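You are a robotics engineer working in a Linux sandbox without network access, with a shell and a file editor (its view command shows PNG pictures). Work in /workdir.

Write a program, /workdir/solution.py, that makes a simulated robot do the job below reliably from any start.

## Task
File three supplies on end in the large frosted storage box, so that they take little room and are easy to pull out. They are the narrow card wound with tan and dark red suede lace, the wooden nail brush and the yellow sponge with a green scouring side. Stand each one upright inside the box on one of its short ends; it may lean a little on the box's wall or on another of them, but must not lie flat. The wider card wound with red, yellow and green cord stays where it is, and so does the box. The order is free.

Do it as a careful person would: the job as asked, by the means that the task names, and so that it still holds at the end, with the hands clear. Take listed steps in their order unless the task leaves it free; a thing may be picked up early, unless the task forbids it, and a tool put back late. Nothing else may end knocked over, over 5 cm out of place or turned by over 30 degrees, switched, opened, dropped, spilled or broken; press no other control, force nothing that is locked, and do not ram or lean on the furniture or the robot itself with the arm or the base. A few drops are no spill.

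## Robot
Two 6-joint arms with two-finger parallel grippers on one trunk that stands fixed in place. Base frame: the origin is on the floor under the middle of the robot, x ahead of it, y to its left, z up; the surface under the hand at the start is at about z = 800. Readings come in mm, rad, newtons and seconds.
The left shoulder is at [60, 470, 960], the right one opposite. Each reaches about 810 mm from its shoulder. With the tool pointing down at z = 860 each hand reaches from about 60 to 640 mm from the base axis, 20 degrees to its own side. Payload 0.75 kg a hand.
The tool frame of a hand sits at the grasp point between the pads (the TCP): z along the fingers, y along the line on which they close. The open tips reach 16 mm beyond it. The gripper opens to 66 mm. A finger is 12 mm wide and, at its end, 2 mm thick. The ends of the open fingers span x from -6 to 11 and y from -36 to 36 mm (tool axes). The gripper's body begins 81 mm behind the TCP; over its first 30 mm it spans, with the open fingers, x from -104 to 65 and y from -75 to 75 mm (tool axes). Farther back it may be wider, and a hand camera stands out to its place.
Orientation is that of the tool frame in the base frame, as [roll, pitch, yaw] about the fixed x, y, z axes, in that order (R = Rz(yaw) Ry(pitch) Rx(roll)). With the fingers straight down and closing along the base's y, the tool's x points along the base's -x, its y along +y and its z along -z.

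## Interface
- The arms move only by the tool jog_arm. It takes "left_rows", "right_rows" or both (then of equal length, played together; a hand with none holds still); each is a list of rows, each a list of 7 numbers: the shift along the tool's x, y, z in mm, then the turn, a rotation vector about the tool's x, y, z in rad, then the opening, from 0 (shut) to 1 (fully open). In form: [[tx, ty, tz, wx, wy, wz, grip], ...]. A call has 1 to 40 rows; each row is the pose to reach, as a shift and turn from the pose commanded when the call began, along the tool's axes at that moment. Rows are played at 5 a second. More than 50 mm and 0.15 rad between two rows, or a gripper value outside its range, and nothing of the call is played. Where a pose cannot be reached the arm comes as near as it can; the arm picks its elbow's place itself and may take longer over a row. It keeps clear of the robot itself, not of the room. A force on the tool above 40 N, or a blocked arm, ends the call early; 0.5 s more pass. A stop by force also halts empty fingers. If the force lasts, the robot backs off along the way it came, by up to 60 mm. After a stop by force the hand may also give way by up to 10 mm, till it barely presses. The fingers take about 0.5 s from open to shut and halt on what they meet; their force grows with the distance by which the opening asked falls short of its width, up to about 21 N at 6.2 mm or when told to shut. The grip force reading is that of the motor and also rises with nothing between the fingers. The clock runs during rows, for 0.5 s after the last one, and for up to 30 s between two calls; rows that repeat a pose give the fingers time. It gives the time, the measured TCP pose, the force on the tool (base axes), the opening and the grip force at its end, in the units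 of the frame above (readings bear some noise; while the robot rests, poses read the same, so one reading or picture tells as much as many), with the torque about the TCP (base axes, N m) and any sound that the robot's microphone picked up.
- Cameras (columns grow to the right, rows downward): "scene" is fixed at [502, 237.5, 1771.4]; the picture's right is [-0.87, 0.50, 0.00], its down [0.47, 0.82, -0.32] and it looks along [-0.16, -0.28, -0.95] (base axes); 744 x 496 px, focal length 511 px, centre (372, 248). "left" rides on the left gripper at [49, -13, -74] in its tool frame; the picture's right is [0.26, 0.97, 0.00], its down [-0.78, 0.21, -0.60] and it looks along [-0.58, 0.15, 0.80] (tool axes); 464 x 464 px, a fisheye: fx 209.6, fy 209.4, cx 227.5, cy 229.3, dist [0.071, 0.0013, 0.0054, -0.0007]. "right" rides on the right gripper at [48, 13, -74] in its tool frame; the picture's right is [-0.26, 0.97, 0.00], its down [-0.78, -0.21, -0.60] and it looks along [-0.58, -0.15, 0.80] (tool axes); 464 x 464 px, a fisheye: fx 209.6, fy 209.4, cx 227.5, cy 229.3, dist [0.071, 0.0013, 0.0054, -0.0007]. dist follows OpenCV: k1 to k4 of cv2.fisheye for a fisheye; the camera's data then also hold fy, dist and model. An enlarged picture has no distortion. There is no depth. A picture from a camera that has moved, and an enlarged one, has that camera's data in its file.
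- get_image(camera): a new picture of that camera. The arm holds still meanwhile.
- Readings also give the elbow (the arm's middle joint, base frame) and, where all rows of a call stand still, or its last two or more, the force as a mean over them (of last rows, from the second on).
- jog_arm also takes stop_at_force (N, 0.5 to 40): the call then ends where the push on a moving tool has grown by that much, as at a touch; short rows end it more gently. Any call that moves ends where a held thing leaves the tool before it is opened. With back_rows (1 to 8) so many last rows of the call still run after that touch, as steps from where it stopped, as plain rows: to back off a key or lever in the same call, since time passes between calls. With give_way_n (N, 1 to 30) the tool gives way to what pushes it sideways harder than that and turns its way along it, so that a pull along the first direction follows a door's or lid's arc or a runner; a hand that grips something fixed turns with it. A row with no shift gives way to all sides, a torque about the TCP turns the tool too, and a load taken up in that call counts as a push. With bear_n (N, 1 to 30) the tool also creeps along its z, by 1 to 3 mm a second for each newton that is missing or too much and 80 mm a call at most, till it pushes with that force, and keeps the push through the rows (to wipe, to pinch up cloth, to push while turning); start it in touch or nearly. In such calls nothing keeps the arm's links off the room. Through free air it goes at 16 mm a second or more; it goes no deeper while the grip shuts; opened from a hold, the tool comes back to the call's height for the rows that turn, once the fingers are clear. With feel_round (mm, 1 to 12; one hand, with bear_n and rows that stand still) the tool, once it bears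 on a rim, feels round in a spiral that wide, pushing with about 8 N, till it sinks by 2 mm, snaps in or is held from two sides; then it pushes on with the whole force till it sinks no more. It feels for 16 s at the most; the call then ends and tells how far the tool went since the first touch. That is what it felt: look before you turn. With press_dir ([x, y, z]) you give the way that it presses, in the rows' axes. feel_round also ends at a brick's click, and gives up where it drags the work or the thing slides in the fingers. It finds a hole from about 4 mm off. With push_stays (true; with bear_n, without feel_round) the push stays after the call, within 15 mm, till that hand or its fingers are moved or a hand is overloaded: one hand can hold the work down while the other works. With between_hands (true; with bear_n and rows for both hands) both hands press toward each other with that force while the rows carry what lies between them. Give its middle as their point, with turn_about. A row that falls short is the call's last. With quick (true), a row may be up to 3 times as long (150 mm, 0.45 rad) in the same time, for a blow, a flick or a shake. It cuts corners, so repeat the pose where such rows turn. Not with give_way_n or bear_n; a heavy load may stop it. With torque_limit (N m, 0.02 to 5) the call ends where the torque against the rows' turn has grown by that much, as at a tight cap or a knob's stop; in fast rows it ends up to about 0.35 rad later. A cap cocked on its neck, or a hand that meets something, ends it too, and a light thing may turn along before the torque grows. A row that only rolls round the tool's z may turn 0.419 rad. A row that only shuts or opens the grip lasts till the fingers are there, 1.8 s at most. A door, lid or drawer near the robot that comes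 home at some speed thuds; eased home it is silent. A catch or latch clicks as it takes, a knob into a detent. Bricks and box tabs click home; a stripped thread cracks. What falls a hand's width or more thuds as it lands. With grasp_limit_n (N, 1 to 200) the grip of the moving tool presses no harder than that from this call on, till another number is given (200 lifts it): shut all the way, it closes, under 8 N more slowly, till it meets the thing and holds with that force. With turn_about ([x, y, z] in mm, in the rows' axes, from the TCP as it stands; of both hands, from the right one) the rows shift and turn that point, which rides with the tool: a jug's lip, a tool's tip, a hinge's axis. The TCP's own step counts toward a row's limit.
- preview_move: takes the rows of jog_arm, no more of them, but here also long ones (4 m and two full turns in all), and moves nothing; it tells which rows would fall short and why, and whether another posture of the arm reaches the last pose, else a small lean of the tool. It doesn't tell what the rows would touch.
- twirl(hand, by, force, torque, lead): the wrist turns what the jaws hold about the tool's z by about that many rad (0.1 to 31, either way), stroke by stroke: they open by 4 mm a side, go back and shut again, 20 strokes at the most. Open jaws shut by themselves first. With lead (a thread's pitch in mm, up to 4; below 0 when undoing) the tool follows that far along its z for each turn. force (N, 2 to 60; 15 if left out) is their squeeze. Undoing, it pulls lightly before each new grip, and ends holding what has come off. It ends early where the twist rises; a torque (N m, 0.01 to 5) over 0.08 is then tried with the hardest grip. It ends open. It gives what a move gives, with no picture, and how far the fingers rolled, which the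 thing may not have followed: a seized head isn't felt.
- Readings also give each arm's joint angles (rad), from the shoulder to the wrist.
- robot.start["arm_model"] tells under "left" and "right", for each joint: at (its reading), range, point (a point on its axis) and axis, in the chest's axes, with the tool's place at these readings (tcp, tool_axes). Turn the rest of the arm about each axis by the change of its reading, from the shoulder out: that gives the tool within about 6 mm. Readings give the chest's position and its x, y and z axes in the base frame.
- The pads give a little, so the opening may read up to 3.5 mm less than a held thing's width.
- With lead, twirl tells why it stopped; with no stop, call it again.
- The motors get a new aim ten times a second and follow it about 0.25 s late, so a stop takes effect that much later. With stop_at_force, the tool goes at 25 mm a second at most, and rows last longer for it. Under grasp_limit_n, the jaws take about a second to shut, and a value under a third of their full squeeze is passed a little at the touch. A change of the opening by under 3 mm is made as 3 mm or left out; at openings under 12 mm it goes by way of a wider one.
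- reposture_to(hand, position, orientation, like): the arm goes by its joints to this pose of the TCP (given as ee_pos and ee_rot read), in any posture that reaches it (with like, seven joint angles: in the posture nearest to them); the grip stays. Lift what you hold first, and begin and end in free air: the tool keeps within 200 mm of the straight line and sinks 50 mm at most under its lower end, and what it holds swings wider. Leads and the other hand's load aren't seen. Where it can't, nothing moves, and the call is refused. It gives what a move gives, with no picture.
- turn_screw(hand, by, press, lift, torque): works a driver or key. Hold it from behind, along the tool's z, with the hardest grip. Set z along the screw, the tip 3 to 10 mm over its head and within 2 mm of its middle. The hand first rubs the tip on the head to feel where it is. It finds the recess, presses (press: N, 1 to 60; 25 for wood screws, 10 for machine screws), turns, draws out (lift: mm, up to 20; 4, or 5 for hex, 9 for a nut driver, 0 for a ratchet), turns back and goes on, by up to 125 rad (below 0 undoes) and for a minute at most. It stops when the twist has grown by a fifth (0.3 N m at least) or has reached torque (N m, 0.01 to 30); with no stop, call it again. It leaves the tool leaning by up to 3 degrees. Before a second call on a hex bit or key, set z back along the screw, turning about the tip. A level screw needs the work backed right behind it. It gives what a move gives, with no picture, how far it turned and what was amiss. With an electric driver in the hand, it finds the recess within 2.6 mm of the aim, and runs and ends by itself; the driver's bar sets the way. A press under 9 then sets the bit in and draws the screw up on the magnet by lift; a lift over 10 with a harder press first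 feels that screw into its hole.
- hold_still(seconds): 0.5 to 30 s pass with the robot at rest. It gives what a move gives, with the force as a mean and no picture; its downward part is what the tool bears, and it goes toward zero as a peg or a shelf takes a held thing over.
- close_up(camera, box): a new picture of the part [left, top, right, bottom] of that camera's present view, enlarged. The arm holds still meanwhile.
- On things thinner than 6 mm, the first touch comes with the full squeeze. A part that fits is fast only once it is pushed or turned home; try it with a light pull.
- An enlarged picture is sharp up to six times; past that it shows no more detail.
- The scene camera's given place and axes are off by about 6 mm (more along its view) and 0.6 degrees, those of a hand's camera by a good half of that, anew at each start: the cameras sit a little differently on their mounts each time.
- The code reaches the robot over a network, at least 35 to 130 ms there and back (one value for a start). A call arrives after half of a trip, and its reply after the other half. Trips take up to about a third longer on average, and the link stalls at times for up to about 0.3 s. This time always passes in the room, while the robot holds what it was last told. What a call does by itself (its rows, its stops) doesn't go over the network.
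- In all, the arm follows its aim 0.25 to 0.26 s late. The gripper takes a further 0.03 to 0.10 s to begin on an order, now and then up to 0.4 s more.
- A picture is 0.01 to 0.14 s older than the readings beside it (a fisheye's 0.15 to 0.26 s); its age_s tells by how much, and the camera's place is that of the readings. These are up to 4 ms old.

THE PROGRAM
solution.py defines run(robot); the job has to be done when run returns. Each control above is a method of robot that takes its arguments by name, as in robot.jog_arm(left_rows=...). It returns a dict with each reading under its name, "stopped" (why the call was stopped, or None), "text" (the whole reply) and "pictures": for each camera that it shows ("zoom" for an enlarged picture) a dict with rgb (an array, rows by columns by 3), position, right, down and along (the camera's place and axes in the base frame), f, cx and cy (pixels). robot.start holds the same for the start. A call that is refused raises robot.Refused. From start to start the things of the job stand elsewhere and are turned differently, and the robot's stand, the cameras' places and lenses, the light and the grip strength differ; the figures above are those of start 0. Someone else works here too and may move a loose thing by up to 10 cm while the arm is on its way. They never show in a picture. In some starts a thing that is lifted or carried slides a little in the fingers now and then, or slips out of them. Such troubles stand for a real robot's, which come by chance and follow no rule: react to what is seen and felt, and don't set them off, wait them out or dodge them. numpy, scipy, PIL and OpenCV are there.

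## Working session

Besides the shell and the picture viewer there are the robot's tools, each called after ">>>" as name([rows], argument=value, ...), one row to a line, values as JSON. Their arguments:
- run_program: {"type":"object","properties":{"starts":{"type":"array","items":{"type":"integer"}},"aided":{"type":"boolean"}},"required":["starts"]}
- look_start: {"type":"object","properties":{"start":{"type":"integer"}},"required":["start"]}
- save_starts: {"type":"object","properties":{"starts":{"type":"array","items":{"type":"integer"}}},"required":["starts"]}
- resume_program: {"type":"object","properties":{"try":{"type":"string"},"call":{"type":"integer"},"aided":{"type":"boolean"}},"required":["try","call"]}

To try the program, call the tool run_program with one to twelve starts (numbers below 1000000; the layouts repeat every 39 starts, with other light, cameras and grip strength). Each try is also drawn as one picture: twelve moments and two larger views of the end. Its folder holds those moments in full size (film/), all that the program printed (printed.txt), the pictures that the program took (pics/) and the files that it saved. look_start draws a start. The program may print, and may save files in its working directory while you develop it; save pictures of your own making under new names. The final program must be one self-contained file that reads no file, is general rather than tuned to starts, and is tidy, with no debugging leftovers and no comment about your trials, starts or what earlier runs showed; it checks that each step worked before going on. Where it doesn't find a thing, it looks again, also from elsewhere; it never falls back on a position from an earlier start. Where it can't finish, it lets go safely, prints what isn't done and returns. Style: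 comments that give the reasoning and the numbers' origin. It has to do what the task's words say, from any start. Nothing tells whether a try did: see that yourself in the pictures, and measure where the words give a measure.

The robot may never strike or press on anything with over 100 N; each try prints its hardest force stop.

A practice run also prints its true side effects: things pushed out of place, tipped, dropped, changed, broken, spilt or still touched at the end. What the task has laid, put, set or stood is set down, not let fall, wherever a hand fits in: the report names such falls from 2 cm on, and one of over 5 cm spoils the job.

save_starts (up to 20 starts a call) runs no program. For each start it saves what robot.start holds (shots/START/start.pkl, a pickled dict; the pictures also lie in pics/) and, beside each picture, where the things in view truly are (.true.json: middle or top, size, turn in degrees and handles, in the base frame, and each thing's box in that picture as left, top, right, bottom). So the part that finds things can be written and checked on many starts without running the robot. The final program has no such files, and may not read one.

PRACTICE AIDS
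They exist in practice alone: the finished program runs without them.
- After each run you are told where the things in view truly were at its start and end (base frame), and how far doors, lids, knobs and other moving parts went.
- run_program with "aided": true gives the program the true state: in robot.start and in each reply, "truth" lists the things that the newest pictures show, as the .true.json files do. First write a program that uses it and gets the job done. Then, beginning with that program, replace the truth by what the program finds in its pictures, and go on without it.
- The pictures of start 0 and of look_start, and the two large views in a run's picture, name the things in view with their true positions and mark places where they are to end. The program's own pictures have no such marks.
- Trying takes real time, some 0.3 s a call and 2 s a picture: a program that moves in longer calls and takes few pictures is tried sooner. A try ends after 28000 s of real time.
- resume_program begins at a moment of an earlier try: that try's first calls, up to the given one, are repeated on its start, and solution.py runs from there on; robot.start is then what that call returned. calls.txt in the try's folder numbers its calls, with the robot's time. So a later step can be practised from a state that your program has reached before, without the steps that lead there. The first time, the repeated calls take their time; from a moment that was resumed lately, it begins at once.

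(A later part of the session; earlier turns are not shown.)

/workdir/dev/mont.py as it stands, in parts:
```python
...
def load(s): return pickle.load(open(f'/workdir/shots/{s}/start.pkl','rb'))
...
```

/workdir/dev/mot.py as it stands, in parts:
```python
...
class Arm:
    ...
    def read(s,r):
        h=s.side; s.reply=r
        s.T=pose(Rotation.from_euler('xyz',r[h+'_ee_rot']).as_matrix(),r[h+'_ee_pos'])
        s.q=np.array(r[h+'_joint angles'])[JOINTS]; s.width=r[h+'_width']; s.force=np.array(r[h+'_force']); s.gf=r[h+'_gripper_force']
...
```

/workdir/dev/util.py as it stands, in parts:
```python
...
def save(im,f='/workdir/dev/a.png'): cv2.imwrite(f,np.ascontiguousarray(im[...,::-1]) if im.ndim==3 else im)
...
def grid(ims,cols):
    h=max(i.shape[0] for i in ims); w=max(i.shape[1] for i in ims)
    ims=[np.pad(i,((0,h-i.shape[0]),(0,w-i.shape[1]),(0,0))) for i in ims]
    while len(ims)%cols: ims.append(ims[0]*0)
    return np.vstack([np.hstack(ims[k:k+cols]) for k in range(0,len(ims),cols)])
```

>>> run_program(starts=[0], aided=true)

```text
start 0: the program ran to its end; ended at 88 s after 83 calls; force stops 0; side effects: none; picture: runs/010_start0/film.png
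truly, at the start (base frame, mm): suede lace card middle [365.0, 87.0, 812.0], turned 13.0 degrees; frosted storage box top [412.0, -172.0, 803.0], turned 95.0 degrees; nail brush middle [451.0, 150.0, 817.0], turned -100.0 degrees; sponge middle [451.0, 285.0, 816.0]; frosted storage box middle [412.0, -172.0, 852.0], turned 95.0 degrees; polishing cloth middle [618.0, 60.0, 813.0], its own corners [[680.0, 45.0, 811.0], [662.0, 106.0, 815.0], [549.0, 93.0, 811.0], [571.0, 11.0, 811.0]], 46% lying open; rouge cloth middle [624.0, 65.0, 813.0], its own corners [[689.0, 52.0, 813.0], [670.0, 106.0, 813.0], [561.0, 77.0, 814.0], [575.0, 22.0, 813.0]], 100% lying open; clear cord bag middle [701.0, -52.0, 822.0]
truly, at the end (base frame, mm): suede lace card middle [369.0, 87.0, 812.0], turned 10.0 degrees; frosted storage box top [412.0, -172.0, 803.0], turned 95.0 degrees; nail brush middle [443.0, 140.0, 817.0], turned -94.0 degrees; sponge middle [454.0, 289.0, 816.0]; polishing cloth middle [618.0, 60.0, 813.0], its own corners [[680.0, 45.0, 811.0], [662.0, 106.0, 815.0], [549.0, 93.0, 811.0], [571.0, 11.0, 811.0]], 46% lying open; rouge cloth middle [624.0, 65.0, 813.0], its own corners [[689.0, 52.0, 813.0], [670.0, 106.0, 813.0], [561.0, 77.0, 814.0], [575.0, 22.0, 813.0]], 100% lying open; frosted storage box middle [412.0, -172.0, 852.0], turned 95.0 degrees; hammer middle [575.0, -550.0, 816.0], turned -90.0 degrees; gold chain spool middle [724.0, 149.0, 834.0], turned -90.0 degrees; silver chain spool middle [731.0, 68.0, 829.0], turned -90.0 degrees; clear cord bag middle [701.0, -52.0, 822.0]; leather cord card middle [730.0, -35.0, 817.0], turned -90.0 degrees; pliers middle [591.0, -823.0, 808.0], turned 0.0 degrees
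truly, parts that move: punch case lid turns from 0 (shut) to 105 (open) degrees: -0 at the start, -0 to -0 on the way, -0 at the end
```

```bash
cd /workdir; cat runs/010_start0/out.txt | head -120; ls runs/010_start0 runs/010_start0/pics | head -80
```

```text
sponge -8
cal left [-6.5  0.1  7.4] 0.87
  l  err [0.6 0.3 0.2] [ 0.1 -0.2 -0.1] mid [ 2 25 10 -3 -2 -3] F [ 2.5 -0.6  5.2] w 65.9 0.0
   tool in grasp 1.00 [ -3.5   0.2 -31.9] [ 1.2 -0.4 -0.3]
  l down err [ 0.5  2.  -0.6] [ 0.2 -0.2  0.6] mid [ 2 27 11 -3 -5 -3] F [ 4.1 -1.9  5.3] w 65.9 0.0
   moved 0.99 [ 2.1 -0.7 -0.1] [-0.5 -0.6 -0.1]
  l shut err [ 0.8  1.9 -1. ] [ 0.2 -0.3  0.6] mid [ 2 27 11 -3 -5 -3] F [ 4.3 -2.7  5.6] w 22.4 19.5
  l lift err [-0.1 -0.9  0. ] [-0.2  0.4  0.4] mid [ 2 30  5 -3  2  2] F [-0.2 -0.1 -9.1] w 22.1 18.9
   held 0.44 [ 8.9 -0.4  1.8] [-2.2  2.4 -2. ]
   truth {'centre': [451.0, 283.0, 874.0], 'corners': [[487.0, 316.0, 868.0], [439.0, 331.0, 869.0], [409.0, 252.0, 862.0], [470.0, 234.0, 886.0]], 'top_z': 892.0}
STOPPED stopped in row 1 (left hand): the force on the tool changed by as much as was asked; the commanded pose now lies on the row's line, as far along as the tool got
  l back err [ 1.4 -1.  60.4] [-0.3 -0.4 -0. ] mid [ 2 30  5 -3  2  2] F [ 6.3 -3.4  2.2] w 22.1 19.3
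   truth {'centre': [454.0, 289.0, 816.0], 'corners': [[494.0, 325.0, 803.0], [436.0, 340.0, 803.0], [413.0, 253.0, 803.0], [471.0, 238.0, 803.0]], 'top_z': 832.0}
brush -15
  l  err [-1.2 -1.3  0.1] [-0.4 -0.   0.6] mid [ -1  26  20  -4 -10   4] F [ 3.1 -2.   5.7] w 65.9 0.0
   tool in grasp 0.79 [ -1.4   0.3 -21.3] [ 0.4  0.2 -0.7]
  l down err [-0.9 -0.6 -0.6] [-0.   0.4  0.1] mid [-1 29 18 -4 -8  4] F [-1.2 -0.5  4.4] w 65.9 0.0
   moved 0.76 [ 1.5 -0.3  1.3] [ 1.2 -0.   0.2]
  l shut err [-0.8 -0.3 -1. ] [-0.1  0.5  0.2] mid [-1 29 18 -4 -8  4] F [-2.7  1.7  4.9] w 35.2 21.2
  l lift err [-0.4 -0.6 -2.8] [ 0.2  0.7 -0.2] mid [-1 42  7 -4  3  4] F [ 0.3  0.7 -9.8] w 35.2 20.9
   held 0.86 [ 2.5 -1.1  2.3] [ 0.1 -0.3 -0.2]
   truth {'centre': [449.0, 149.0, 875.0], 'size': [95.0, 36.0, 34.0], 'yaw': -99.0, 'tilt': 1, 'foot_top_z': [857.0, 892.0]}
STOPPED stopped in row 1 (left hand): the force on the tool changed by as much as was asked; the commanded pose now lies on the row's line, as far along as the tool got
  l back err [ 0.2 -0.6 59.2] [-0.3 -0.3  0. ] mid [-1 42  7 -4  3  4] F [-0.2  0.4 -2. ] w 35.2 21.0
   truth {'centre': [443.0, 140.0, 817.0], 'size': [95.0, 36.0, 34.0], 'yaw': -94.0, 'tilt': 0, 'foot_top_z': [800.0, 834.0]}
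card -18
  l  err [ 0.3 -0.5 -0.1] [-0.   0.  -0.1] mid [ -2  36  22  -3 -10   1] F [ 2.  -3.3  6.1] w 65.9 0.0
   tool in grasp 0.77 [  0.8   2.8 -14.1] [-1.1  1.  -1. ]
  l  err [2.4 0.9 2.4] [ 0.1 -0.3 -0.3] mid [ -2  38  20   0 -11  -1] F [ 1.2 -3.   5.7] w 65.9 0.1
   tool in grasp 0.77 [  0.    2.1 -21.8] [-0.3 -0.3  0.3]
  l  err [0.5 0.4 2.5] [-0.2  0.1 -0.3] mid [-2 40 21  2 -9  2] F [ 1.  -2.2  5.4] w 65.9 0.1
   tool in grasp 0.77 [  0.3   1.  -21.4] [-0.  -0.2  0.4]
  l  err [-1.1 -1.8  3.6] [-0.3  0.  -0.7] mid [ -2  37  21   7 -10   5] F [ 2.9 -2.7  5. ] w 65.9 0.1
   tool in grasp 0.75 [ -1.1  -1.3 -22.6] [ 0.3 -0.4  0.6]
  l  err [-1.1 -1.5  3.3] [-0.5  0.1  0.2] mid [-2 40 17  5 -8  5] F [ 2.3 -2.2  5.6] w 65.9 0.0
   tool in grasp 0.75 [ -1.6  -1.  -22.3] [ 0.4 -0.4 -0.2]
  l down err [-0.8 -0.3 -0.4] [-0.1  0.1  0.1] mid [ -2  38  21   5 -11   5] F [ 2.9 -2.5  5.7] w 65.9 0.1
   moved 0.75 [-0.7  0.8  0.6] [ 1.   1.9 -0.2]
  l shut err [-0.9 -0.4 -0.8] [-0.2  0.1  0.1] mid [ -2  38  21   5 -11   5] F [ 6.2 -7.   9. ] w 58.9 21.0
  l lift err [-0.6  1.1 -2.2] [0.4 0.3 0.1] mid [-2 42 22  5 -7  5] F [-0.7  0.2 -8.2] w 58.9 20.7
   held 0.79 [ 1.1 -1.2  1.6] [ 0.7  1.6 -0.4]
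   truth {'centre': [364.0, 88.0, 870.0], 'size': [65.0, 111.0, 24.0], 'yaw': 13.0, 'tilt': 0, 'foot_top_z': [857.0, 882.0]}
STOPPED stopped in row 1 (left hand): the force on the tool changed by as much as was asked; the commanded pose now lies on the row's line, as far along as the tool got
  l back err [ 0.8 -0.9 60.7] [-0.3 -0.2 -0.1] mid [-2 42 22  5 -7  5] F [-0.6  0.9  0. ] w 58.9 21.0
   truth {'centre': [365.0, 86.0, 812.0], 'size': [65.0, 111.0, 24.0], 'yaw': 13.0, 'tilt': 0, 'foot_top_z': [800.0, 824.0]}
card 12
  l  err [ 1.1  1.4 -0.4] [-0.1 -0.2  0.3] mid [  1  44  26   2 -21   7] F [ 1.2 -3.3  5.7] w 65.9 0.0
   tool in grasp 0.76 [  2.2   3.2 -13.9] [-1.9  3.  -0.8]
  l  err [0.9 0.  1.9] [-0.1 -0.4 -0.2] mid [ -2  44  29   2 -24   1] F [ 2.2 -1.6  5.5] w 65.9 0.0
   tool in grasp 0.76 [ -0.4   0.6 -21.3] [-0.9 -0.2  0.2]
  l  err [1.7 1.3 1.6] [ 0.1 -0.4 -0.7] mid [ -1  47  24   6 -18   4] F [ 1.5 -1.7  4.9] w 65.9 0.1
   tool in grasp 0.76 [  0.5   1.3 -20.8] [-0.6  0.1  0.8]
  l  err [0.7 1.5 2. ] [ 0.2 -0.6  0. ] mid [ -1  41  31  -1 -23   4] F [ 1.6 -0.8  5.2] w 65.9 0.1
   tool in grasp 0.76 [  1.1   1.4 -21.2] [-0.8  0.1  0. ]
  l  err [1.4 1.1 1.9] [-0.2 -0.1  0.3] mid [ -1  43  26   8 -17   0] F [ 1.9 -3.1  5. ] w 65.9 0.1
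   tool in grasp 0.76 [  0.8   1.6 -20.6] [-0.2 -0.2 -0.3]
STOPPED stopped in row 6 (left hand): the force on the tool changed by as much as was asked; the commanded pose now lies on the row's line, as far along as the tool got
  l down err [0.4 1.  0.9] [0.2 0.1 0.3] mid [ -1  43  26   8 -17   0] F [-4.3  4.1 -0.3] w 65.9 0.1
   moved 0.67 [-0.5  1.2  0.2] [ 0.2  0.9 -0.7]
  l shut err [0.5 0.8 0.9] [0.2 0.1 0.3] mid [ -1  43  26   8 -17   0] F [-3.8  4.5 -0.1] w 56.0 20.8
  l lift err [-0.7  1.3 -3.6] [ 0.2  0.3 -0.3] mid [ -1  46  33   8 -23  -4] F [ 0.  -0.4 -9.1] w 56.0 20.8
   held 0.78 [-2.9 -0.1 -0.6] [ 0.6  1.5 -3.4]
   truth {'centre': [367.0, 87.0, 869.0], 'size': [65.0, 111.0, 24.0], 'yaw': 10.0, 'tilt': 0, 'foot_top_z': [856.0, 881.0]}
STOPPED stopped in row 1 (left hand): the force on the tool changed by as much as was asked; the commanded pose now lies on the row's line, as far along as the tool got
  l back err [ 1.8  0.  60.7] [-0.  -0.6  0.3] mid [ -1  46  33   8 -23  -4] F [ 6.  -7.2  1.9] w 56.0 20.9
   truth {'centre': [369.0, 87.0, 812.0], 'size': [65.0, 111.0, 24.0], 'yaw': 10.0, 'tilt': 0, 'foot_top_z': [800.0, 824.0]}
runs/010_start0:
calls.txt
film
film.png
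out.txt
pics
printed.txt
solution.py
v001_cal.pkl
v002_mid_sponge.pkl
v003_low_sponge.pkl
v004_down_sponge.pkl
v005_held_sponge.pkl
v006_mid_brush.pkl
v007_low_brush.pkl
v008_down_brush.pkl
v009_held_brush.pkl
v010_mid_card.pkl
v011_low_card.pkl
v012_low_card.pkl
v013_low_card.pkl
v014_low_card.pkl
v015_low_card.pkl
v016_down_card.pkl
v017_held_card.pkl
v018_mid_card.pkl
v019_low_card.pkl
v020_low_card.pkl
v021_low_card.pkl
v022_low_card.pkl
v023_low_card.pkl
v024_down_card.pkl
v025_held_card.pkl

runs/010_start0/pics:
000_left.json
000_left.png
000_right.json
000_right.png
000_scene.json
000_scene.png
006_left.json
006_left.png
007_left.json
007_left.png
011_left.json
011_left.png
013_left.json
013_left.png
017_left.json
017_left.png
024_left.json
024_left.png
028_left.json
028_left.png
030_left.json
030_left.png
034_left.json
034_left.png
041_left.json
041_left.png
044_left.json
044_left.png
048_left.json
048_left.png
051_left.json
051_left.png
054_left.json
054_left.png
058_left.json
058_left.png
060_left.json
060_left.png
064_left.json
064_left.png
071_left.json
071_left.png
074_left.json
074_left.png
077_left.json
```

```bash
cd /workdir/dev; cat mot.py
```

```text
import numpy as np, cv2, pickle
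from scipy.spatial.transform import Rotation

def unit(v):
    v=np.asarray(v,float); return v/np.linalg.norm(v)
def rot(v): return cv2.Rodrigues(np.asarray(v,float))[0]
def rotvec(R): return Rotation.from_matrix(R).as_rotvec()
def pose(R=np.eye(3),p=(0,0,0)):
    T=np.eye(4); T[:3,:3]=R; T[:3,3]=p; return T
def shift(x=0,y=0,z=0): return pose(p=(x,y,z))
def inv(T): return pose(T[:3,:3].T,-T[:3,:3].T@T[:3,3])
def apply(T,P): return np.asarray(P,float)@T[:3,:3].T+T[:3,3]
def frame(p,z,x):
    z=unit(z); x=np.asarray(x,float); x=unit(x-z*(x@z)); return pose(np.column_stack([x,np.cross(z,x),z]),p)
UP=np.array([0,0,1.]); DOWN=-UP
JOINTS=[0,1,3,4,5,6]
BAND=np.array([4,17,9,7,5.5,6])*1e-3
SAG=np.array([0,19,6,0,0,0])*1e-3
class Arm:
    def __init__(s,robot,side,start=None):
        start=start or robot.start
        m=start['arm_model'][side]; s.side=side; s.robot=robot
        C=np.array(start['chest axes']).T; c=np.array(start['chest position'])
        s.q0=np.array(m['at'])[JOINTS]; s.lim=np.array(m['range'])[JOINTS]
        s.pt=(np.array(m['point'])[JOINTS])@C.T+c; s.ax=np.array([unit(C@a) for a in np.array(m['axis'])[JOINTS]])
        s.T0=pose(Rotation.from_matrix(C@np.array(m['tool_axes']).T).as_matrix(),C@np.array(m['tcp'])+c)
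        s.read(robot.start); s.grip=min(1.,s.width/66+0.01); s.mid=SAG.copy(); s.cmd=s.q-SAG
    def read(s,r):
        h=s.side; s.reply=r
        s.T=pose(Rotation.from_euler('xyz',r[h+'_ee_rot']).as_matrix(),r[h+'_ee_pos'])
        s.q=np.array(r[h+'_joint angles'])[JOINTS]; s.width=r[h+'_width']; s.force=np.array(r[h+'_force']); s.gf=r[h+'_gripper_force']
    def fk(s,q,jac=False):
        T=np.eye(4); P=[];A=[]
        for i in range(6):
            P.append(T[:3,:3]@s.pt[i]+T[:3,3]); A.append(T[:3,:3]@s.ax[i])
            R=rot(s.ax[i]*(q[i]-s.q0[i])); T=T@pose(R,s.pt[i]-R@s.pt[i])
        T=T@s.T0
        if not jac: return T
        P=np.array(P);A=np.array(A)
        return T,np.vstack([np.cross(A,T[:3,3]-P).T,A.T*200])
    def ik(s,T,q=None):
        q=np.array(s.q if q is None else q,float)
        for _ in range(60):
            F,Jm=s.fk(q,True)
            e=np.r_[T[:3,3]-F[:3,3],200*rotvec(T[:3,:3]@F[:3,:3].T)]
            if np.linalg.norm(e)<0.05: break
            d=np.linalg.solve(Jm.T@Jm+25*np.eye(6),Jm.T@e)
            q=q+d*min(1,0.4/np.abs(d).max())
        return q,np.linalg.norm(e)
    def solve(s,T):
        sh=s.pt[1]; w=T[:3,3]-200*T[:3,2]-sh
        az=np.arctan2(w[1],w[0])*s.ax[0][2]
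        q,e=s.ik(T,[az,0.2,1.5,0,1.2,0])
        q[5]=(q[5]+np.pi)%(2*np.pi)-np.pi
        return q,e
    def margin(s,q): return min((q-s.lim[:,0]).min(),(s.lim[:,1]-q).min())
    def follow(s,qs,hold=0,**kw):
        cmds=[]; prev=s.q; lag=s.q-s.cmd
        for q in qs:
            mv=np.abs(q-prev)>0.0012
            lag=np.where(mv,s.mid-BAND*np.sign(q-prev),lag); prev=np.where(mv,q,prev)
            cmds.append(prev-lag)
        cmds+=[cmds[-1]]*hold; begin=s.q; path=[begin]+list(qs)
        while cmds:
            part,cmds=cmds[:40],cmds[40:]; B=inv(s.fk(s.cmd)); rows=[]
            for c in part:
                D=B@s.fk(c); rows.append([*map(float,D[:3,3]),*map(float,rotvec(D[:3,:3])),float(s.grip)])
            s.read(s.robot.jog_arm(**{s.side+'_rows':rows},**kw)); s.cmd=part[-1]
            if s.reply['stopped']:
                print('STOPPED',s.reply['stopped']); s.cmd=s.q-s.mid; return False
        # joints that kept one way at the end rest at the edge of their band
        back=path[max(0,len(path)-4)]; way=np.sign(path[-1]-path[-2])
        sure=(np.abs(path[-1]-back)>0.006)&(np.sign(path[-1]-back)==way)&(np.abs(s.q-begin)>0.003)
        s.mid=np.where(sure,s.q-s.cmd+BAND*way,np.clip(s.mid,s.q-s.cmd-BAND,s.q-s.cmd+BAND))
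        return True
    def line(s,T,step=25,turn=0.09,**kw):
        A=s.T; w=rotvec(A[:3,:3].T@T[:3,:3]); d=T[:3,3]-A[:3,3]
        n=max(1,int(np.ceil(max(np.linalg.norm(d)/step,np.linalg.norm(w)/turn))))
        fix=s.fk(s.q)@inv(A); q=s.q; qs=[]
        for k in range(1,n+1):
            q,e=s.ik(fix@pose(A[:3,:3]@rot(w*k/n),A[:3,3]+d*k/n),q); qs.append(q)
        return s.follow(qs,**kw)
    def swing(s,q1,step=25,turn=0.09,**kw):
        q0=s.q; fine=[s.fk(q0+(q1-q0)*k/30) for k in range(31)]
        n=30*max(max(np.linalg.norm(B[:3,3]-A[:3,3])/step,np.linalg.norm(rotvec(A[:3,:3].T@B[:3,:3]))/turn) for A,B in zip(fine,fine[1:]))
        n=max(1,int(np.ceil(n)))
        return s.follow([q0+(q1-q0)*k/n for k in range(1,n+1)],**kw)
    def go(s,T,**kw):
        q,e=s.solve(T)
        if e>1 or s.margin(q)<0: print('!! unreachable',s.side,np.round(q,2),e)
        q=np.clip(q,s.lim[:,0]+0.02,s.lim[:,1]-0.02)
        return s.swing(q,**kw)
    def err(s,T,tag=''):
        A=s.T; print(f'  {s.side[0]} {tag} err',np.round(A[:3,3]-T[:3,3],1),np.round(np.degrees(rotvec(A[:3,:3]@T[:3,:3].T)),1),'mid',np.round(s.mid*1000).astype(int),'F',s.force,'w',s.width,s.gf)
    def setgrip(s,g,n=1,**kw):
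        s.grip=g; s.read(s.robot.jog_arm(**{s.side+'_rows':[[0,0,0,0,0,0,float(g)]]*n},**kw))
def project(pic,P):
    P=np.asarray(P,float); d=P-pic['position']
    x,y,z=d@pic['right'],d@pic['down'],d@pic['along']
    if pic.get('model')=='fisheye':
        r=np.hypot(x,y)+1e-9; t=np.arctan2(r,z); k=pic['dist']; t2=t*t
        td=t*(1+t2*(k[0]+t2*(k[1]+t2*(k[2]+t2*k[3]))))
        return np.stack([pic['cx']+pic['f']*td*x/r,pic['cy']+pic['fy']*td*y/r],-1)
    return np.stack([pic['cx']+pic['f']*x/z,pic['cy']+pic.get('fy',pic['f'])*y/z],-1)
def true_pose(tr,name):
    key={'card':'suede lace card','brush':'nail brush','sponge':'sponge','box':'frosted storage box'}[name]
    for t in tr:
        if t['name']==key and 'centre' in t: break
    else: return None
    if name=='sponge':
        c=np.array(t['corners']); e1=c[1]-c[0]+c[2]-c[3]; e2=c[2]-c[1]+c[3]-c[0]
        e=e1 if np.linalg.norm(e1[:2])>np.linalg.norm(e2[:2]) else e2; a=np.arctan2(e[1],e[0])
    else: a=np.radians(t['yaw']+(93 if name=='card' else 0))
    return pose(rot([0,0,a]),[*t['centre'][:2],800])
```

```bash
cd /workdir/dev; cat vis.py models.py
```

```text
class View:
    """A picture with its camera's pose C (columns right, down, along)."""
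    def __init__(s,pic,C=None):
        s.rgb=pic['rgb']; s.pic=pic; s.h,s.w=s.rgb.shape[:2]
        s.C=frame(pic['position'],pic['along'],pic['right']) if C is None else C
        s.f=pic['f']; s.fish=pic.get('model')=='fisheye'
        s.log=np.log(cv2.GaussianBlur(s.rgb.astype(np.float32),(0,0),0.7)+6)
        s.seen=np.ones((s.h,s.w),np.uint8)
        if s.fish:
            u,v=np.meshgrid(np.arange(s.w)-pic['cx'],np.arange(s.h)-pic['cy']); s.seen[np.hypot(u,v)>240]=0
    def project(s,P):
        d=apply(inv(s.C),P); x,y,z=d[...,0],d[...,1],d[...,2]; p=s.pic
        if s.fish:
            r=np.hypot(x,y)+1e-9; t=np.arctan2(r,z); k=p['dist']; t2=t*t
            m=t*(1+t2*(k[0]+t2*(k[1]+t2*(k[2]+t2*k[3]))))/r
        else: m=1/np.maximum(z,1e-3)
        return np.stack([p['cx']+s.f*m*x,p['cy']+p.get('fy',s.f)*m*y],-1)
    def field(s,w): return s.log@np.array(w,np.float32)
    def hide(s,parts,T,grow=3):
        m=np.zeros_like(s.seen)
        for V in parts:
            cv2.fillPoly(m,[np.round(s.project(rim_of(s,apply(T,V),3))).astype(np.int32)],1)
        s.seen[cv2.dilate(m,np.ones((2*grow+1,)*2,np.uint8))>0]=0
def sample(img,uv):
    uv=np.asarray(uv,np.float32); m=uv.reshape(-1,uv.shape[-2],2) if uv.ndim>2 else uv[None]
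    return cv2.remap(img,m,None,cv2.INTER_LINEAR if img.dtype!=np.uint8 or img.ndim==3 else cv2.INTER_NEAREST).reshape(uv.shape[:-1]+img.shape[2:])
def flat(view,V,toward):
    d=apply(inv(frame(view.C[:3,3],toward-view.C[:3,3],view.C[:3,0]+0.01*view.C[:3,1])),V)
    return (1000*d[:,:2]/np.maximum(d[:,2:],1)).astype(np.float32)
def along(loop,step,closed=True):
    Q=np.vstack([loop,loop[:1]]) if closed else loop; c=np.r_[0,np.cumsum(np.linalg.norm(np.diff(Q,axis=0),axis=1))]
    t=(np.arange(max(3,int(c[-1]/step)))+0.5); t*=c[-1]/len(t)
    at=lambda t:np.column_stack([np.interp(t,c,Q[:,k]) for k in range(3)])
    return at(t),at(t+0.2)-at(t-0.2)
def hull_of(view,V): return V[cv2.convexHull(flat(view,V,V.mean(0)),returnPoints=False)[:,0]]
def rim_of(view,V,step):
    H=hull_of(view,V); out=[]
    for a,b in zip(H,np.roll(H,-1,0)):
        n=max(1,int(np.linalg.norm(b-a)/step)); out+=[a+(b-a)*k/n for k in range(n)]
    return np.array(out)
def silhouette(view,parts,T,step=2.5):
    """points (model frame) and tangents of the outline of the union of convex parts"""
    W=[apply(T,V) for V in parts]; Ps=[];Ds=[];Is=[]
    for i,V in enumerate(W):
        P,D=along(hull_of(view,V),step); keep=np.ones(len(P),bool)
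        for j,U in enumerate(W):
            if j!=i:
                c=U.mean(0); H=cv2.convexHull(flat(view,U,c))[:,0]; p=flat(view,P,c); e=np.roll(H,-1,0)-H
                keep&=~((e[:,0]*(p[:,None,1]-H[:,1])-e[:,1]*(p[:,None,0]-H[:,0]))>0).all(1)
        Ps.append(P[keep]); Ds.append(D[keep]); Is.append(np.full(keep.sum(),i))
    return np.vstack(Ps),np.vstack(Ds),np.concatenate(Is)
def normals(view,P,D):
    uv=view.project(P); t=view.project(P+D)-uv; t/=np.linalg.norm(t,axis=1,keepdims=True)+1e-9
    return uv,np.column_stack([t[:,1],-t[:,0]])
def rrect(l,w,r,z,n=5):
    a=np.linspace(0,np.pi/2,n)
    return np.array([[sx*(l/2-r)+r*np.cos(b+k*np.pi/2),sy*(w/2-r)+r*np.sin(b+k*np.pi/2),z] for k,(sx,sy) in enumerate(((1,1),(-1,1),(-1,-1),(1,-1))) for b in a])
DARK=(-1/3,-1/3,-1/3); LIGHT=(1/3,1/3,1/3); GREEN=(-1,2,-1); ORANGE=(1,0,-1); PALE=(-1,0,1)
class Cue:
    """outline points P with tangents D; the field w is higher inside (step) or on the line (ridge, mm wide)"""
    def __init__(s,P,D,w,full,ridge=0,weight=1.): s.P,s.D,s.w,s.full,s.ridge,s.weight=P,D,w,full,ridge,weight
def loop_cue(view,T,loop,w,full,step=2.5,closed=True,**kw):
    V=apply(T,loop); P,D=along(V,step,closed)
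    if closed and np.cross(V-V.mean(0),np.roll(V,-1,0)-V.mean(0)).sum(0)@(V.mean(0)-view.C[:3,3])<0: D=-D
    return Cue(P,D,w,full,**kw)
def respond(view,cues,reach):
    out=[]
    for c in cues:
        if not len(c.P): continue
        uv,n=normals(view,c.P,c.D); ok=sample(view.seen,uv)>0
        if not ok.any(): continue
        uv,n,P=uv[ok],n[ok],c.P[ok]; t=n[:,::-1]*[1,-1]
        s=np.arange(-reach,reach+1.)
        at=uv[:,None]+s[:,None]*n[:,None]; F=view.field(c.w)
        def prof(d): 
            p=at+np.reshape(d,(-1,1,1))*n[:,None]
            return sum(sample(F,p+k*t[:,None]) for k in (-1.5,0,1.5))/3
        if c.ridge:
            d=np.maximum(2,1+0.8*c.ridge*view.f/np.linalg.norm(P-view.C[:3,3],axis=1))
            m=(prof(0*d)*2+prof(d/3)+prof(-d/3))/4; a,b=m-prof(d),m-prof(-d); r=np.minimum((a+b)/2,2*np.minimum(a,b))
        else: r=(prof(-1)+prof(-2)-prof(1)-prof(2))/2
        r=r*(sample(view.seen,at)>0)/c.full
        out.append((P,uv,n,r,np.full(len(P),c.weight)))
    return [np.concatenate(x) for x in zip(*out)] if out else None
def fit(view,model,T,move,turn,reach=8,slide=0,axes=None):
    """pose near T whose outline lies on the picture's edges. move (mm) and turn (deg): prior spread along axes."""
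    A=np.eye(3) if axes is None else axes; T0=T; sig=np.r_[np.ones(3)*move,np.radians(np.ones(3)*turn)]
    def placed(x): return pose(rot(A@(x[3:]*sig[3:]))@T0[:3,:3],T0[:3,3]+A@(x[:3]*sig[:3]))
    x=np.zeros(6); info=np.eye(6)
    for k,spread in enumerate(([0] if slide else [])+[reach,reach/1.6,reach/2.6,2,1.2,1]):
        T=placed(x); L=int(slide*1.5) if spread==0 else int(2.5*spread+2)
        got=respond(view,model(view,T),L)
        if got is None or len(got[0])<8: return T0,0.,0
        P,uv,n,r,wt=got; Pm=apply(inv(T),P)
        if spread==0:
            soft=cv2.GaussianBlur(cv2.dilate(np.tanh(np.maximum(r,0)).astype(np.float32),np.ones((1,5))),(9,1),2)
            g=np.arange(-slide,slide+1,2.); S=np.stack(np.meshgrid(g,g),-1).reshape(-1,2)
            sc=(soft[np.arange(len(n)),np.clip(np.round(S@n.T).astype(int)+L,0,2*L)]*wt).sum(1)*(1-0.1*(S**2).sum(1)/slide**2)
            want=n@S[sc.argmax()]
        else:
            mid=r[:,1:-1]; peak=(mid>r[:,:-2])&(mid>=r[:,2:])&(mid>0.15)
            s=np.arange(-L+1,L)+0.5*(r[:,:-2]-r[:,2:])/np.minimum(r[:,:-2]+r[:,2:]-2*mid,-1e-6)*peak
            strength=np.tanh(mid)**2*peak
        off=lambda x:((view.project(apply(placed(x),Pm))-uv)*n).sum(1)
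        for _ in range(4):
            e=off(x); Jm=np.column_stack([(off(x+0.01*d)-e)/0.01 for d in np.eye(6)])
            if spread==0: w=wt/len(wt)*4
            else:
                p=strength*np.exp(-0.5*((s-e[:,None])/spread)**2); tot=p.sum(1)
                want=(p*s).sum(1)/(tot+1e-9); w=wt*tot/(tot+0.15)/max(spread,1.)**2*min(1,60/len(wt))
            info=Jm.T@(w[:,None]*Jm)+np.eye(6)
            x=x+np.linalg.solve(info,Jm.T@(w*(want-e))-x)
    near=(np.sqrt(strength)*(np.abs(s-off(x)[:,None])<1.6)).max(1)
    return placed(x),float((near*wt).sum()/wt.sum()),len(wt)
def draw(view,model,T,im=None,k=2,col=(255,0,255)):
    im=cv2.resize(view.rgb,None,fx=k,fy=k,interpolation=cv2.INTER_CUBIC) if im is None else im
    for c in model(view,T):
        if len(c.P):
            uv=view.project(c.P)
            for (u,v),ok in zip(uv,sample(view.seen,uv)): cv2.circle(im,(int(round((u+.5)*k-.5)),int(round((v+.5)*k-.5))),1,col if ok else (0,255,255),-1)
    return im
def mount(side):
    s=1 if side=='left' else -1
    return frame([48.5,-s*12.9,-73.9],[-0.5772,s*0.1530,0.8022],[s*0.2558,0.9667,0])
WEDGE=[-1.7,8.0,1.05,-9.6,14.6,11.8,1.3,-0.26]
def wedge(w,sg,p=None):
    x0,x1,t0,x2,x3,t1,g,gt=WEDGE if p is None else p
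    return np.array([[x,sg*(w/2+y),z] for xs,ys,z in (((x0,x1),(gt,t0),16),((x2,x3),(g,t1),-14)) for x in xs for y in ys])
def finger_parts(w):
    out=[]
    for sg in (-1,1):
        V=wedge(w,sg)
        back=np.array([[x,sg*(w/2+y),z] for xs,ys,z in (((-22,27),(2,22),-48),((-22,27),(2,24),-62)) for x in xs for y in ys])
        out+=[V,np.vstack([V[4:],back])]
    return out
def tips(w,p=None):
    def model(view,T):
        P,D,_=silhouette(view,[wedge(w,-1,p),wedge(w,1,p)],T,0.8); k=apply(inv(T),P)[:,2]>-6
        return [Cue(P[k],D[k],DARK,0.4)]
    return model
SPONGE=[np.vstack([rrect(93-2*i,64-2*i,8-i,z) for z,i in ((-16,2),(-14,0),(14,0),(16,2))])]
def sponge(view,T):
    P,D,_=silhouette(view,SPONGE,T); return [Cue(P,D,GREEN,0.15)]
BRUSH=[np.vstack([rrect(95-2*i,36-2*i,12-i,z) for z,i in ((-1,1),(0,0),(13.5,0),(17,3.5))])]
def brush(view,T):
    P,D,_=silhouette(view,BRUSH,T); return [Cue(P,D,ORANGE,0.07)]
PLATE=np.array([[56.3,25.5],[53.5,28.9],[10,28.8],[-47,29.5],[-50.8,26],[-56.4,-25],[-54,-28.3],[1.5,-27.3],[39,-25.8],[44.5,-23.5],[47.8,-17.5]])
CARD=[np.array([[x,y,z] for x,y in PLATE for z in (-1,1)]),
      np.array([[x+0.1*y,y,z] for x,k in ((3,0.7),(-12,1),(-32,1),(-45,0.55)) for y,z in ((-29.5,-4*k),(-29.5,6*k),(-18,13*k),(18,13*k),(29.5,6*k),(29.5,-4*k),(18,-10*k),(-18,-10*k))])]
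LABEL=np.array([[37,14.5,1],[11,14.5,1],[8,-15.5,1],[32,-15.5,1]])
def card(view,T):
    P,D,i=silhouette(view,CARD,T)
    return [Cue(P[i==0],D[i==0],DARK,0.4),Cue(P[i==1],D[i==1],DARK,0.4,weight=0.25),loop_cue(view,T,LABEL,LIGHT,0.4,weight=0.3)]
RIM=rrect(323,168,18,104); FLOOR=rrect(301,145,8,3)
def box(view,T):
    return [loop_cue(view,T,RIM,PALE,0.05,5,ridge=5),loop_cue(view,T,FLOOR,PALE,0.04,5,ridge=2.5,weight=0.7)]
MODEL=dict(sponge=sponge,brush=brush,card=card,box=box); MID=dict(sponge=16,brush=17,card=10,box=0)
```

```bash
cd /workdir/dev; cat exp.py e5.py util.py sheet.py t7.py
```

```text
LOG=[]
def snap(arm,tag,box=None):
    r=arm.robot.get_image(camera=arm.side) if box is None else arm.robot.close_up(camera=arm.side,box=box)
    pic=r['pictures'][arm.side if box is None else 'zoom']
    LOG.append(dict(tag=tag,side=arm.side,pic=pic,T=arm.T.copy(),width=arm.width,mount=getattr(arm,'mount',None),truth=r.get('truth')))
    pickle.dump(LOG[-1],open(f'v{len(LOG):03d}_{tag}.pkl','wb'))
    return pic
def look(arm,tag,box=None):
    v=View(snap(arm,tag,box),arm.T@arm.mount); v.hide(finger_parts(arm.width),arm.T); return v
def calibrate(arm):
    v=View(snap(arm,'cal'),mount(arm.side)); T,sc,n=fit(v,tips(arm.width),np.eye(4),3.5,0.3,reach=4,slide=16)
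    arm.mount=inv(T)@mount(arm.side); print('cal',arm.side,(arm.mount[:3,3]-mount(arm.side)[:3,3]).round(1),round(sc,2))
def show(tag,T): print('  ',tag,T[:3,3].round(1),np.degrees(rotvec(T[:3,:3])).round(1))
def tr(arm,name):
    key={'card':'suede lace card','brush':'nail brush','sponge':'sponge','box':'frosted storage box'}[name]
    t=[t for t in arm.reply.get('truth',[]) if t['name']==key and 'centre' in t]
    print('   truth',{k:v for k,v in t[0].items() if k not in('box','name')} if t else None)
TOP=dict(sponge=16,brush=17,card=6)
def pick(L,name,O,gx,gz,limit=200):
    G=frame([gx,0,gz],DOWN,[1,0,0]); up=TOP[name]+16-gz
    if name!='card' and abs(L.solve(O@pose(rot([0,0,np.pi]))@G)[0][5]-1.5)<abs(L.solve(O@G)[0][5]-1.5): O=O@pose(rot([0,0,np.pi]))
    L.go(shift(z=130)@O@G); L.line(shift(z=up+50)@O@G)
    if not hasattr(L,'mount'): calibrate(L)
    O,sc,_=fit(look(L,'mid_'+name),MODEL[name],O,8,4,reach=6,slide=24)
    for k in range(5):
        A=O@shift(z=up+6)@G
        if k: L.line(shift(z=12)@A)
        else: L.line(shift(z=20)@A)
        L.line(A,step=6,hold=1); L.err(A)
        O,sc,_=fit(look(L,'low_'+name),MODEL[name],O,4,1.5,reach=4,slide=12); E=inv(O@G)@L.T; show(f'tool in grasp {sc:.2f}',E)
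        if abs((E@[0,0,16,1])[1])<0.8 and abs(rotvec(E[:3,:3])[2])<0.04: break
    T=pose(L.T[:3,:3],L.T[:3,3]+O[:3,2]*E[2,3])
    L.line(T,step=5,hold=1,stop_at_force=8); L.err(T,'down')
    O2,sc,_=fit(look(L,'down_'+name),MODEL[name],O,3,2,reach=4); show(f'moved {sc:.2f}',inv(O)@O2)
    L.setgrip(0,4,grasp_limit_n=limit); L.err(T,'shut')
    T=shift(z=60)@L.T; L.line(T,step=12); L.err(T,'lift')
    H=inv(T)@shift(z=60)@O2
    O3,sc,_=fit(look(L,'held_'+name),MODEL[name],L.T@H,4,4,reach=4); H=inv(L.T)@O3; show(f'held {sc:.2f}',G@H); tr(L,name)
    return H
def park(a):
    sg=1 if a.side=='left' else -1
    T=a.T.copy(); T[2,3]=max(T[2,3],1040); a.line(T); a.go(frame([290,sg*640,1060],DOWN,[-0.8,-sg*0.6,0]))
def run(robot):
    import sys; sys.stdout=open('out.txt','w',buffering=1)
    L,R=Arm(robot,'left'),Arm(robot,'right'); park(R)
    for name,gx,gz in (('sponge',-8,5),('brush',-15,12),('card',-18,9),('card',12,9)):
        print(name,gx)
        O=true_pose(robot.start['truth'],name)@shift(z=MID[name])
        H=pick(L,name,O,gx,gz)
        T=shift(z=-60)@L.T; L.line(T,step=10,stop_at_force=6); L.err(T,'back'); L.setgrip(1,2); tr(L,name); L.line(shift(z=100)@L.T)
import json, cv2, numpy as np, pickle, sys
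sys.path.insert(0,'/workdir/dev')
def loadpic(f):
    f=f[:-4] if f.endswith('.png') else f
    p=json.load(open(f+'.json'))
    for k in ('position','right','down','along','dist'):
        if k in p: p[k]=np.array(p[k])
    p['rgb']=cv2.imread(f+'.png')[...,::-1].copy(); return p
def save(im,f='/workdir/dev/a.png'): cv2.imwrite(f,np.ascontiguousarray(im[...,::-1]) if im.ndim==3 else im)
def start(s): return pickle.load(open(f'/workdir/shots/{s}/start.pkl','rb'))
def truth(s):
    T={}
    for c in ['scene','left','right']:
        for t in json.load(open(f'/workdir/shots/{s}/pics/000_{c}.true.json'))['things']:
            if 'top' in t: continue
            T.setdefault(t['name'],t)
    return T
def grid(ims,cols):
    h=max(i.shape[0] for i in ims); w=max(i.shape[1] for i in ims)
    ims=[np.pad(i,((0,h-i.shape[0]),(0,w-i.shape[1]),(0,0))) for i in ims]
    while len(ims)%cols: ims.append(ims[0]*0)
    return np.vstack([np.hstack(ims[k:k+cols]) for k in range(0,len(ims),cols)])
import sys,cv2,glob,numpy as np
def sheet(files,out,cols=4,h=460):
    ims=[]
    for f in files:
        i=cv2.imread(f); i=cv2.resize(i,(int(i.shape[1]*h/i.shape[0]),h),interpolation=cv2.INTER_AREA)
        cv2.putText(i,f.split('/')[-1][:-4],(4,16),0,0.55,(255,0,255),2); ims.append(i)
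    rows=[np.hstack(ims[k:k+cols]) for k in range(0,len(ims),cols)]
    w=max(r.shape[1] for r in rows)
    cv2.imwrite(out,np.vstack([np.pad(r,((0,0),(0,w-r.shape[1]),(0,0))) for r in rows]))
if __name__=='__main__':
    sheet(sys.argv[3:],'/workdir/dev/a.png',int(sys.argv[1]),int(sys.argv[2]))
from util import *; from mot import *
exec(open('vis.py').read()); exec(open('models.py').read())
import time
ims=[]
for s in (0,4,1,6,9,23):
    D=pickle.load(open(f'../runs/007_start{s}/log.pkl','rb')); O=D['O']; M={}
    for e in D['log']:
        if e['tag'] in ('mid_sponge','low_sponge','mid_card','box0','box1'):
            side='right' if 'box' in e['tag'] else 'left'
            v=View(e['pic'],mount(side)); T,sc,n=fit(v,tips(e['width']),np.eye(4),3.5,0.4,reach=4,slide=16)
            C=inv(T)@mount(side); print(s,e['tag'],(C[:3,3]-mount(side)[:3,3]).round(1),np.degrees(rotvec(T[:3,:3])).round(1),round(sc,2),end=' | ')
            if sc>M.get(side,(0,))[0]: M[side]=(sc,C)
    print()
    for e in D['log']:
        t=e['tag']; n=t.split('_')[-1] if 'box' not in t else 'box'
        if t=='scene' or 'high' in t: continue
        T0=O[n]@shift(z=MID[n]); t0=time.time()
        if 'zoom' in t: v=View(e['pic']); T,sc,k=fit(v,MODEL[n],T0,8,[1,1,3],reach=6,slide=40)
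        else:
            side='right' if n=='box' else 'left'
            v=View(e['pic'],e['T']@M[side][1]); v.hide(finger_parts(e['width']),e['T'])
            T,sc,k=fit(v,MODEL[n],T0,8,4,reach=6,slide=24)
        print(f'   {t:12s}',(T[:3,3]-T0[:3,3]).round(1),np.degrees(rotvec(T[:3,:3]@T0[:3,:3].T)).round(1),round(sc,2),k,round(time.time()-t0,2))
        if s in (0,9) and t in ('low_card','low_sponge','low_brush','box1'): ims.append(draw(v,MODEL[n],T)[:640,200:760])
save(grid(ims,4))
```

```bash
cd /workdir/dev; cat > t8.py <<'E'
from util import *; from mot import *
exec(open('vis.py').read()); exec(open('models.py').read())
ims=[]
for s in (0,9,23):
    D=pickle.load(open(f'../runs/007_start{s}/log.pkl','rb'))
    for e in D['log']:
        if e['tag'] in ('box0','box1','box2'): ims.append(e['pic']['rgb']); print(s,e['tag'],e['T'][:3,3].round(),D['O']['box'][:3,3])
save(grid(ims,3))
E
python3 t8.py
```

```text
0 box0 [ 413. -172. 1056.] [ 412. -172.  800.]
0 box1 [ 468. -228. 1026.] [ 412. -172.  800.]
0 box2 [ 364. -204. 1032.] [ 412. -172.  800.]
9 box0 [ 384. -208. 1057.] [ 384. -207.  800.]
9 box1 [ 417. -280. 1030.] [ 384. -207.  800.]
9 box2 [ 326. -220. 1031.] [ 384. -207.  800.]
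23 box0 [ 362. -282. 1059.] [ 361. -280.  800.]
23 box1 [ 408. -341. 1026.] [ 361. -280.  800.]
23 box2 [ 308. -309. 1032.] [ 361. -280.  800.]
```

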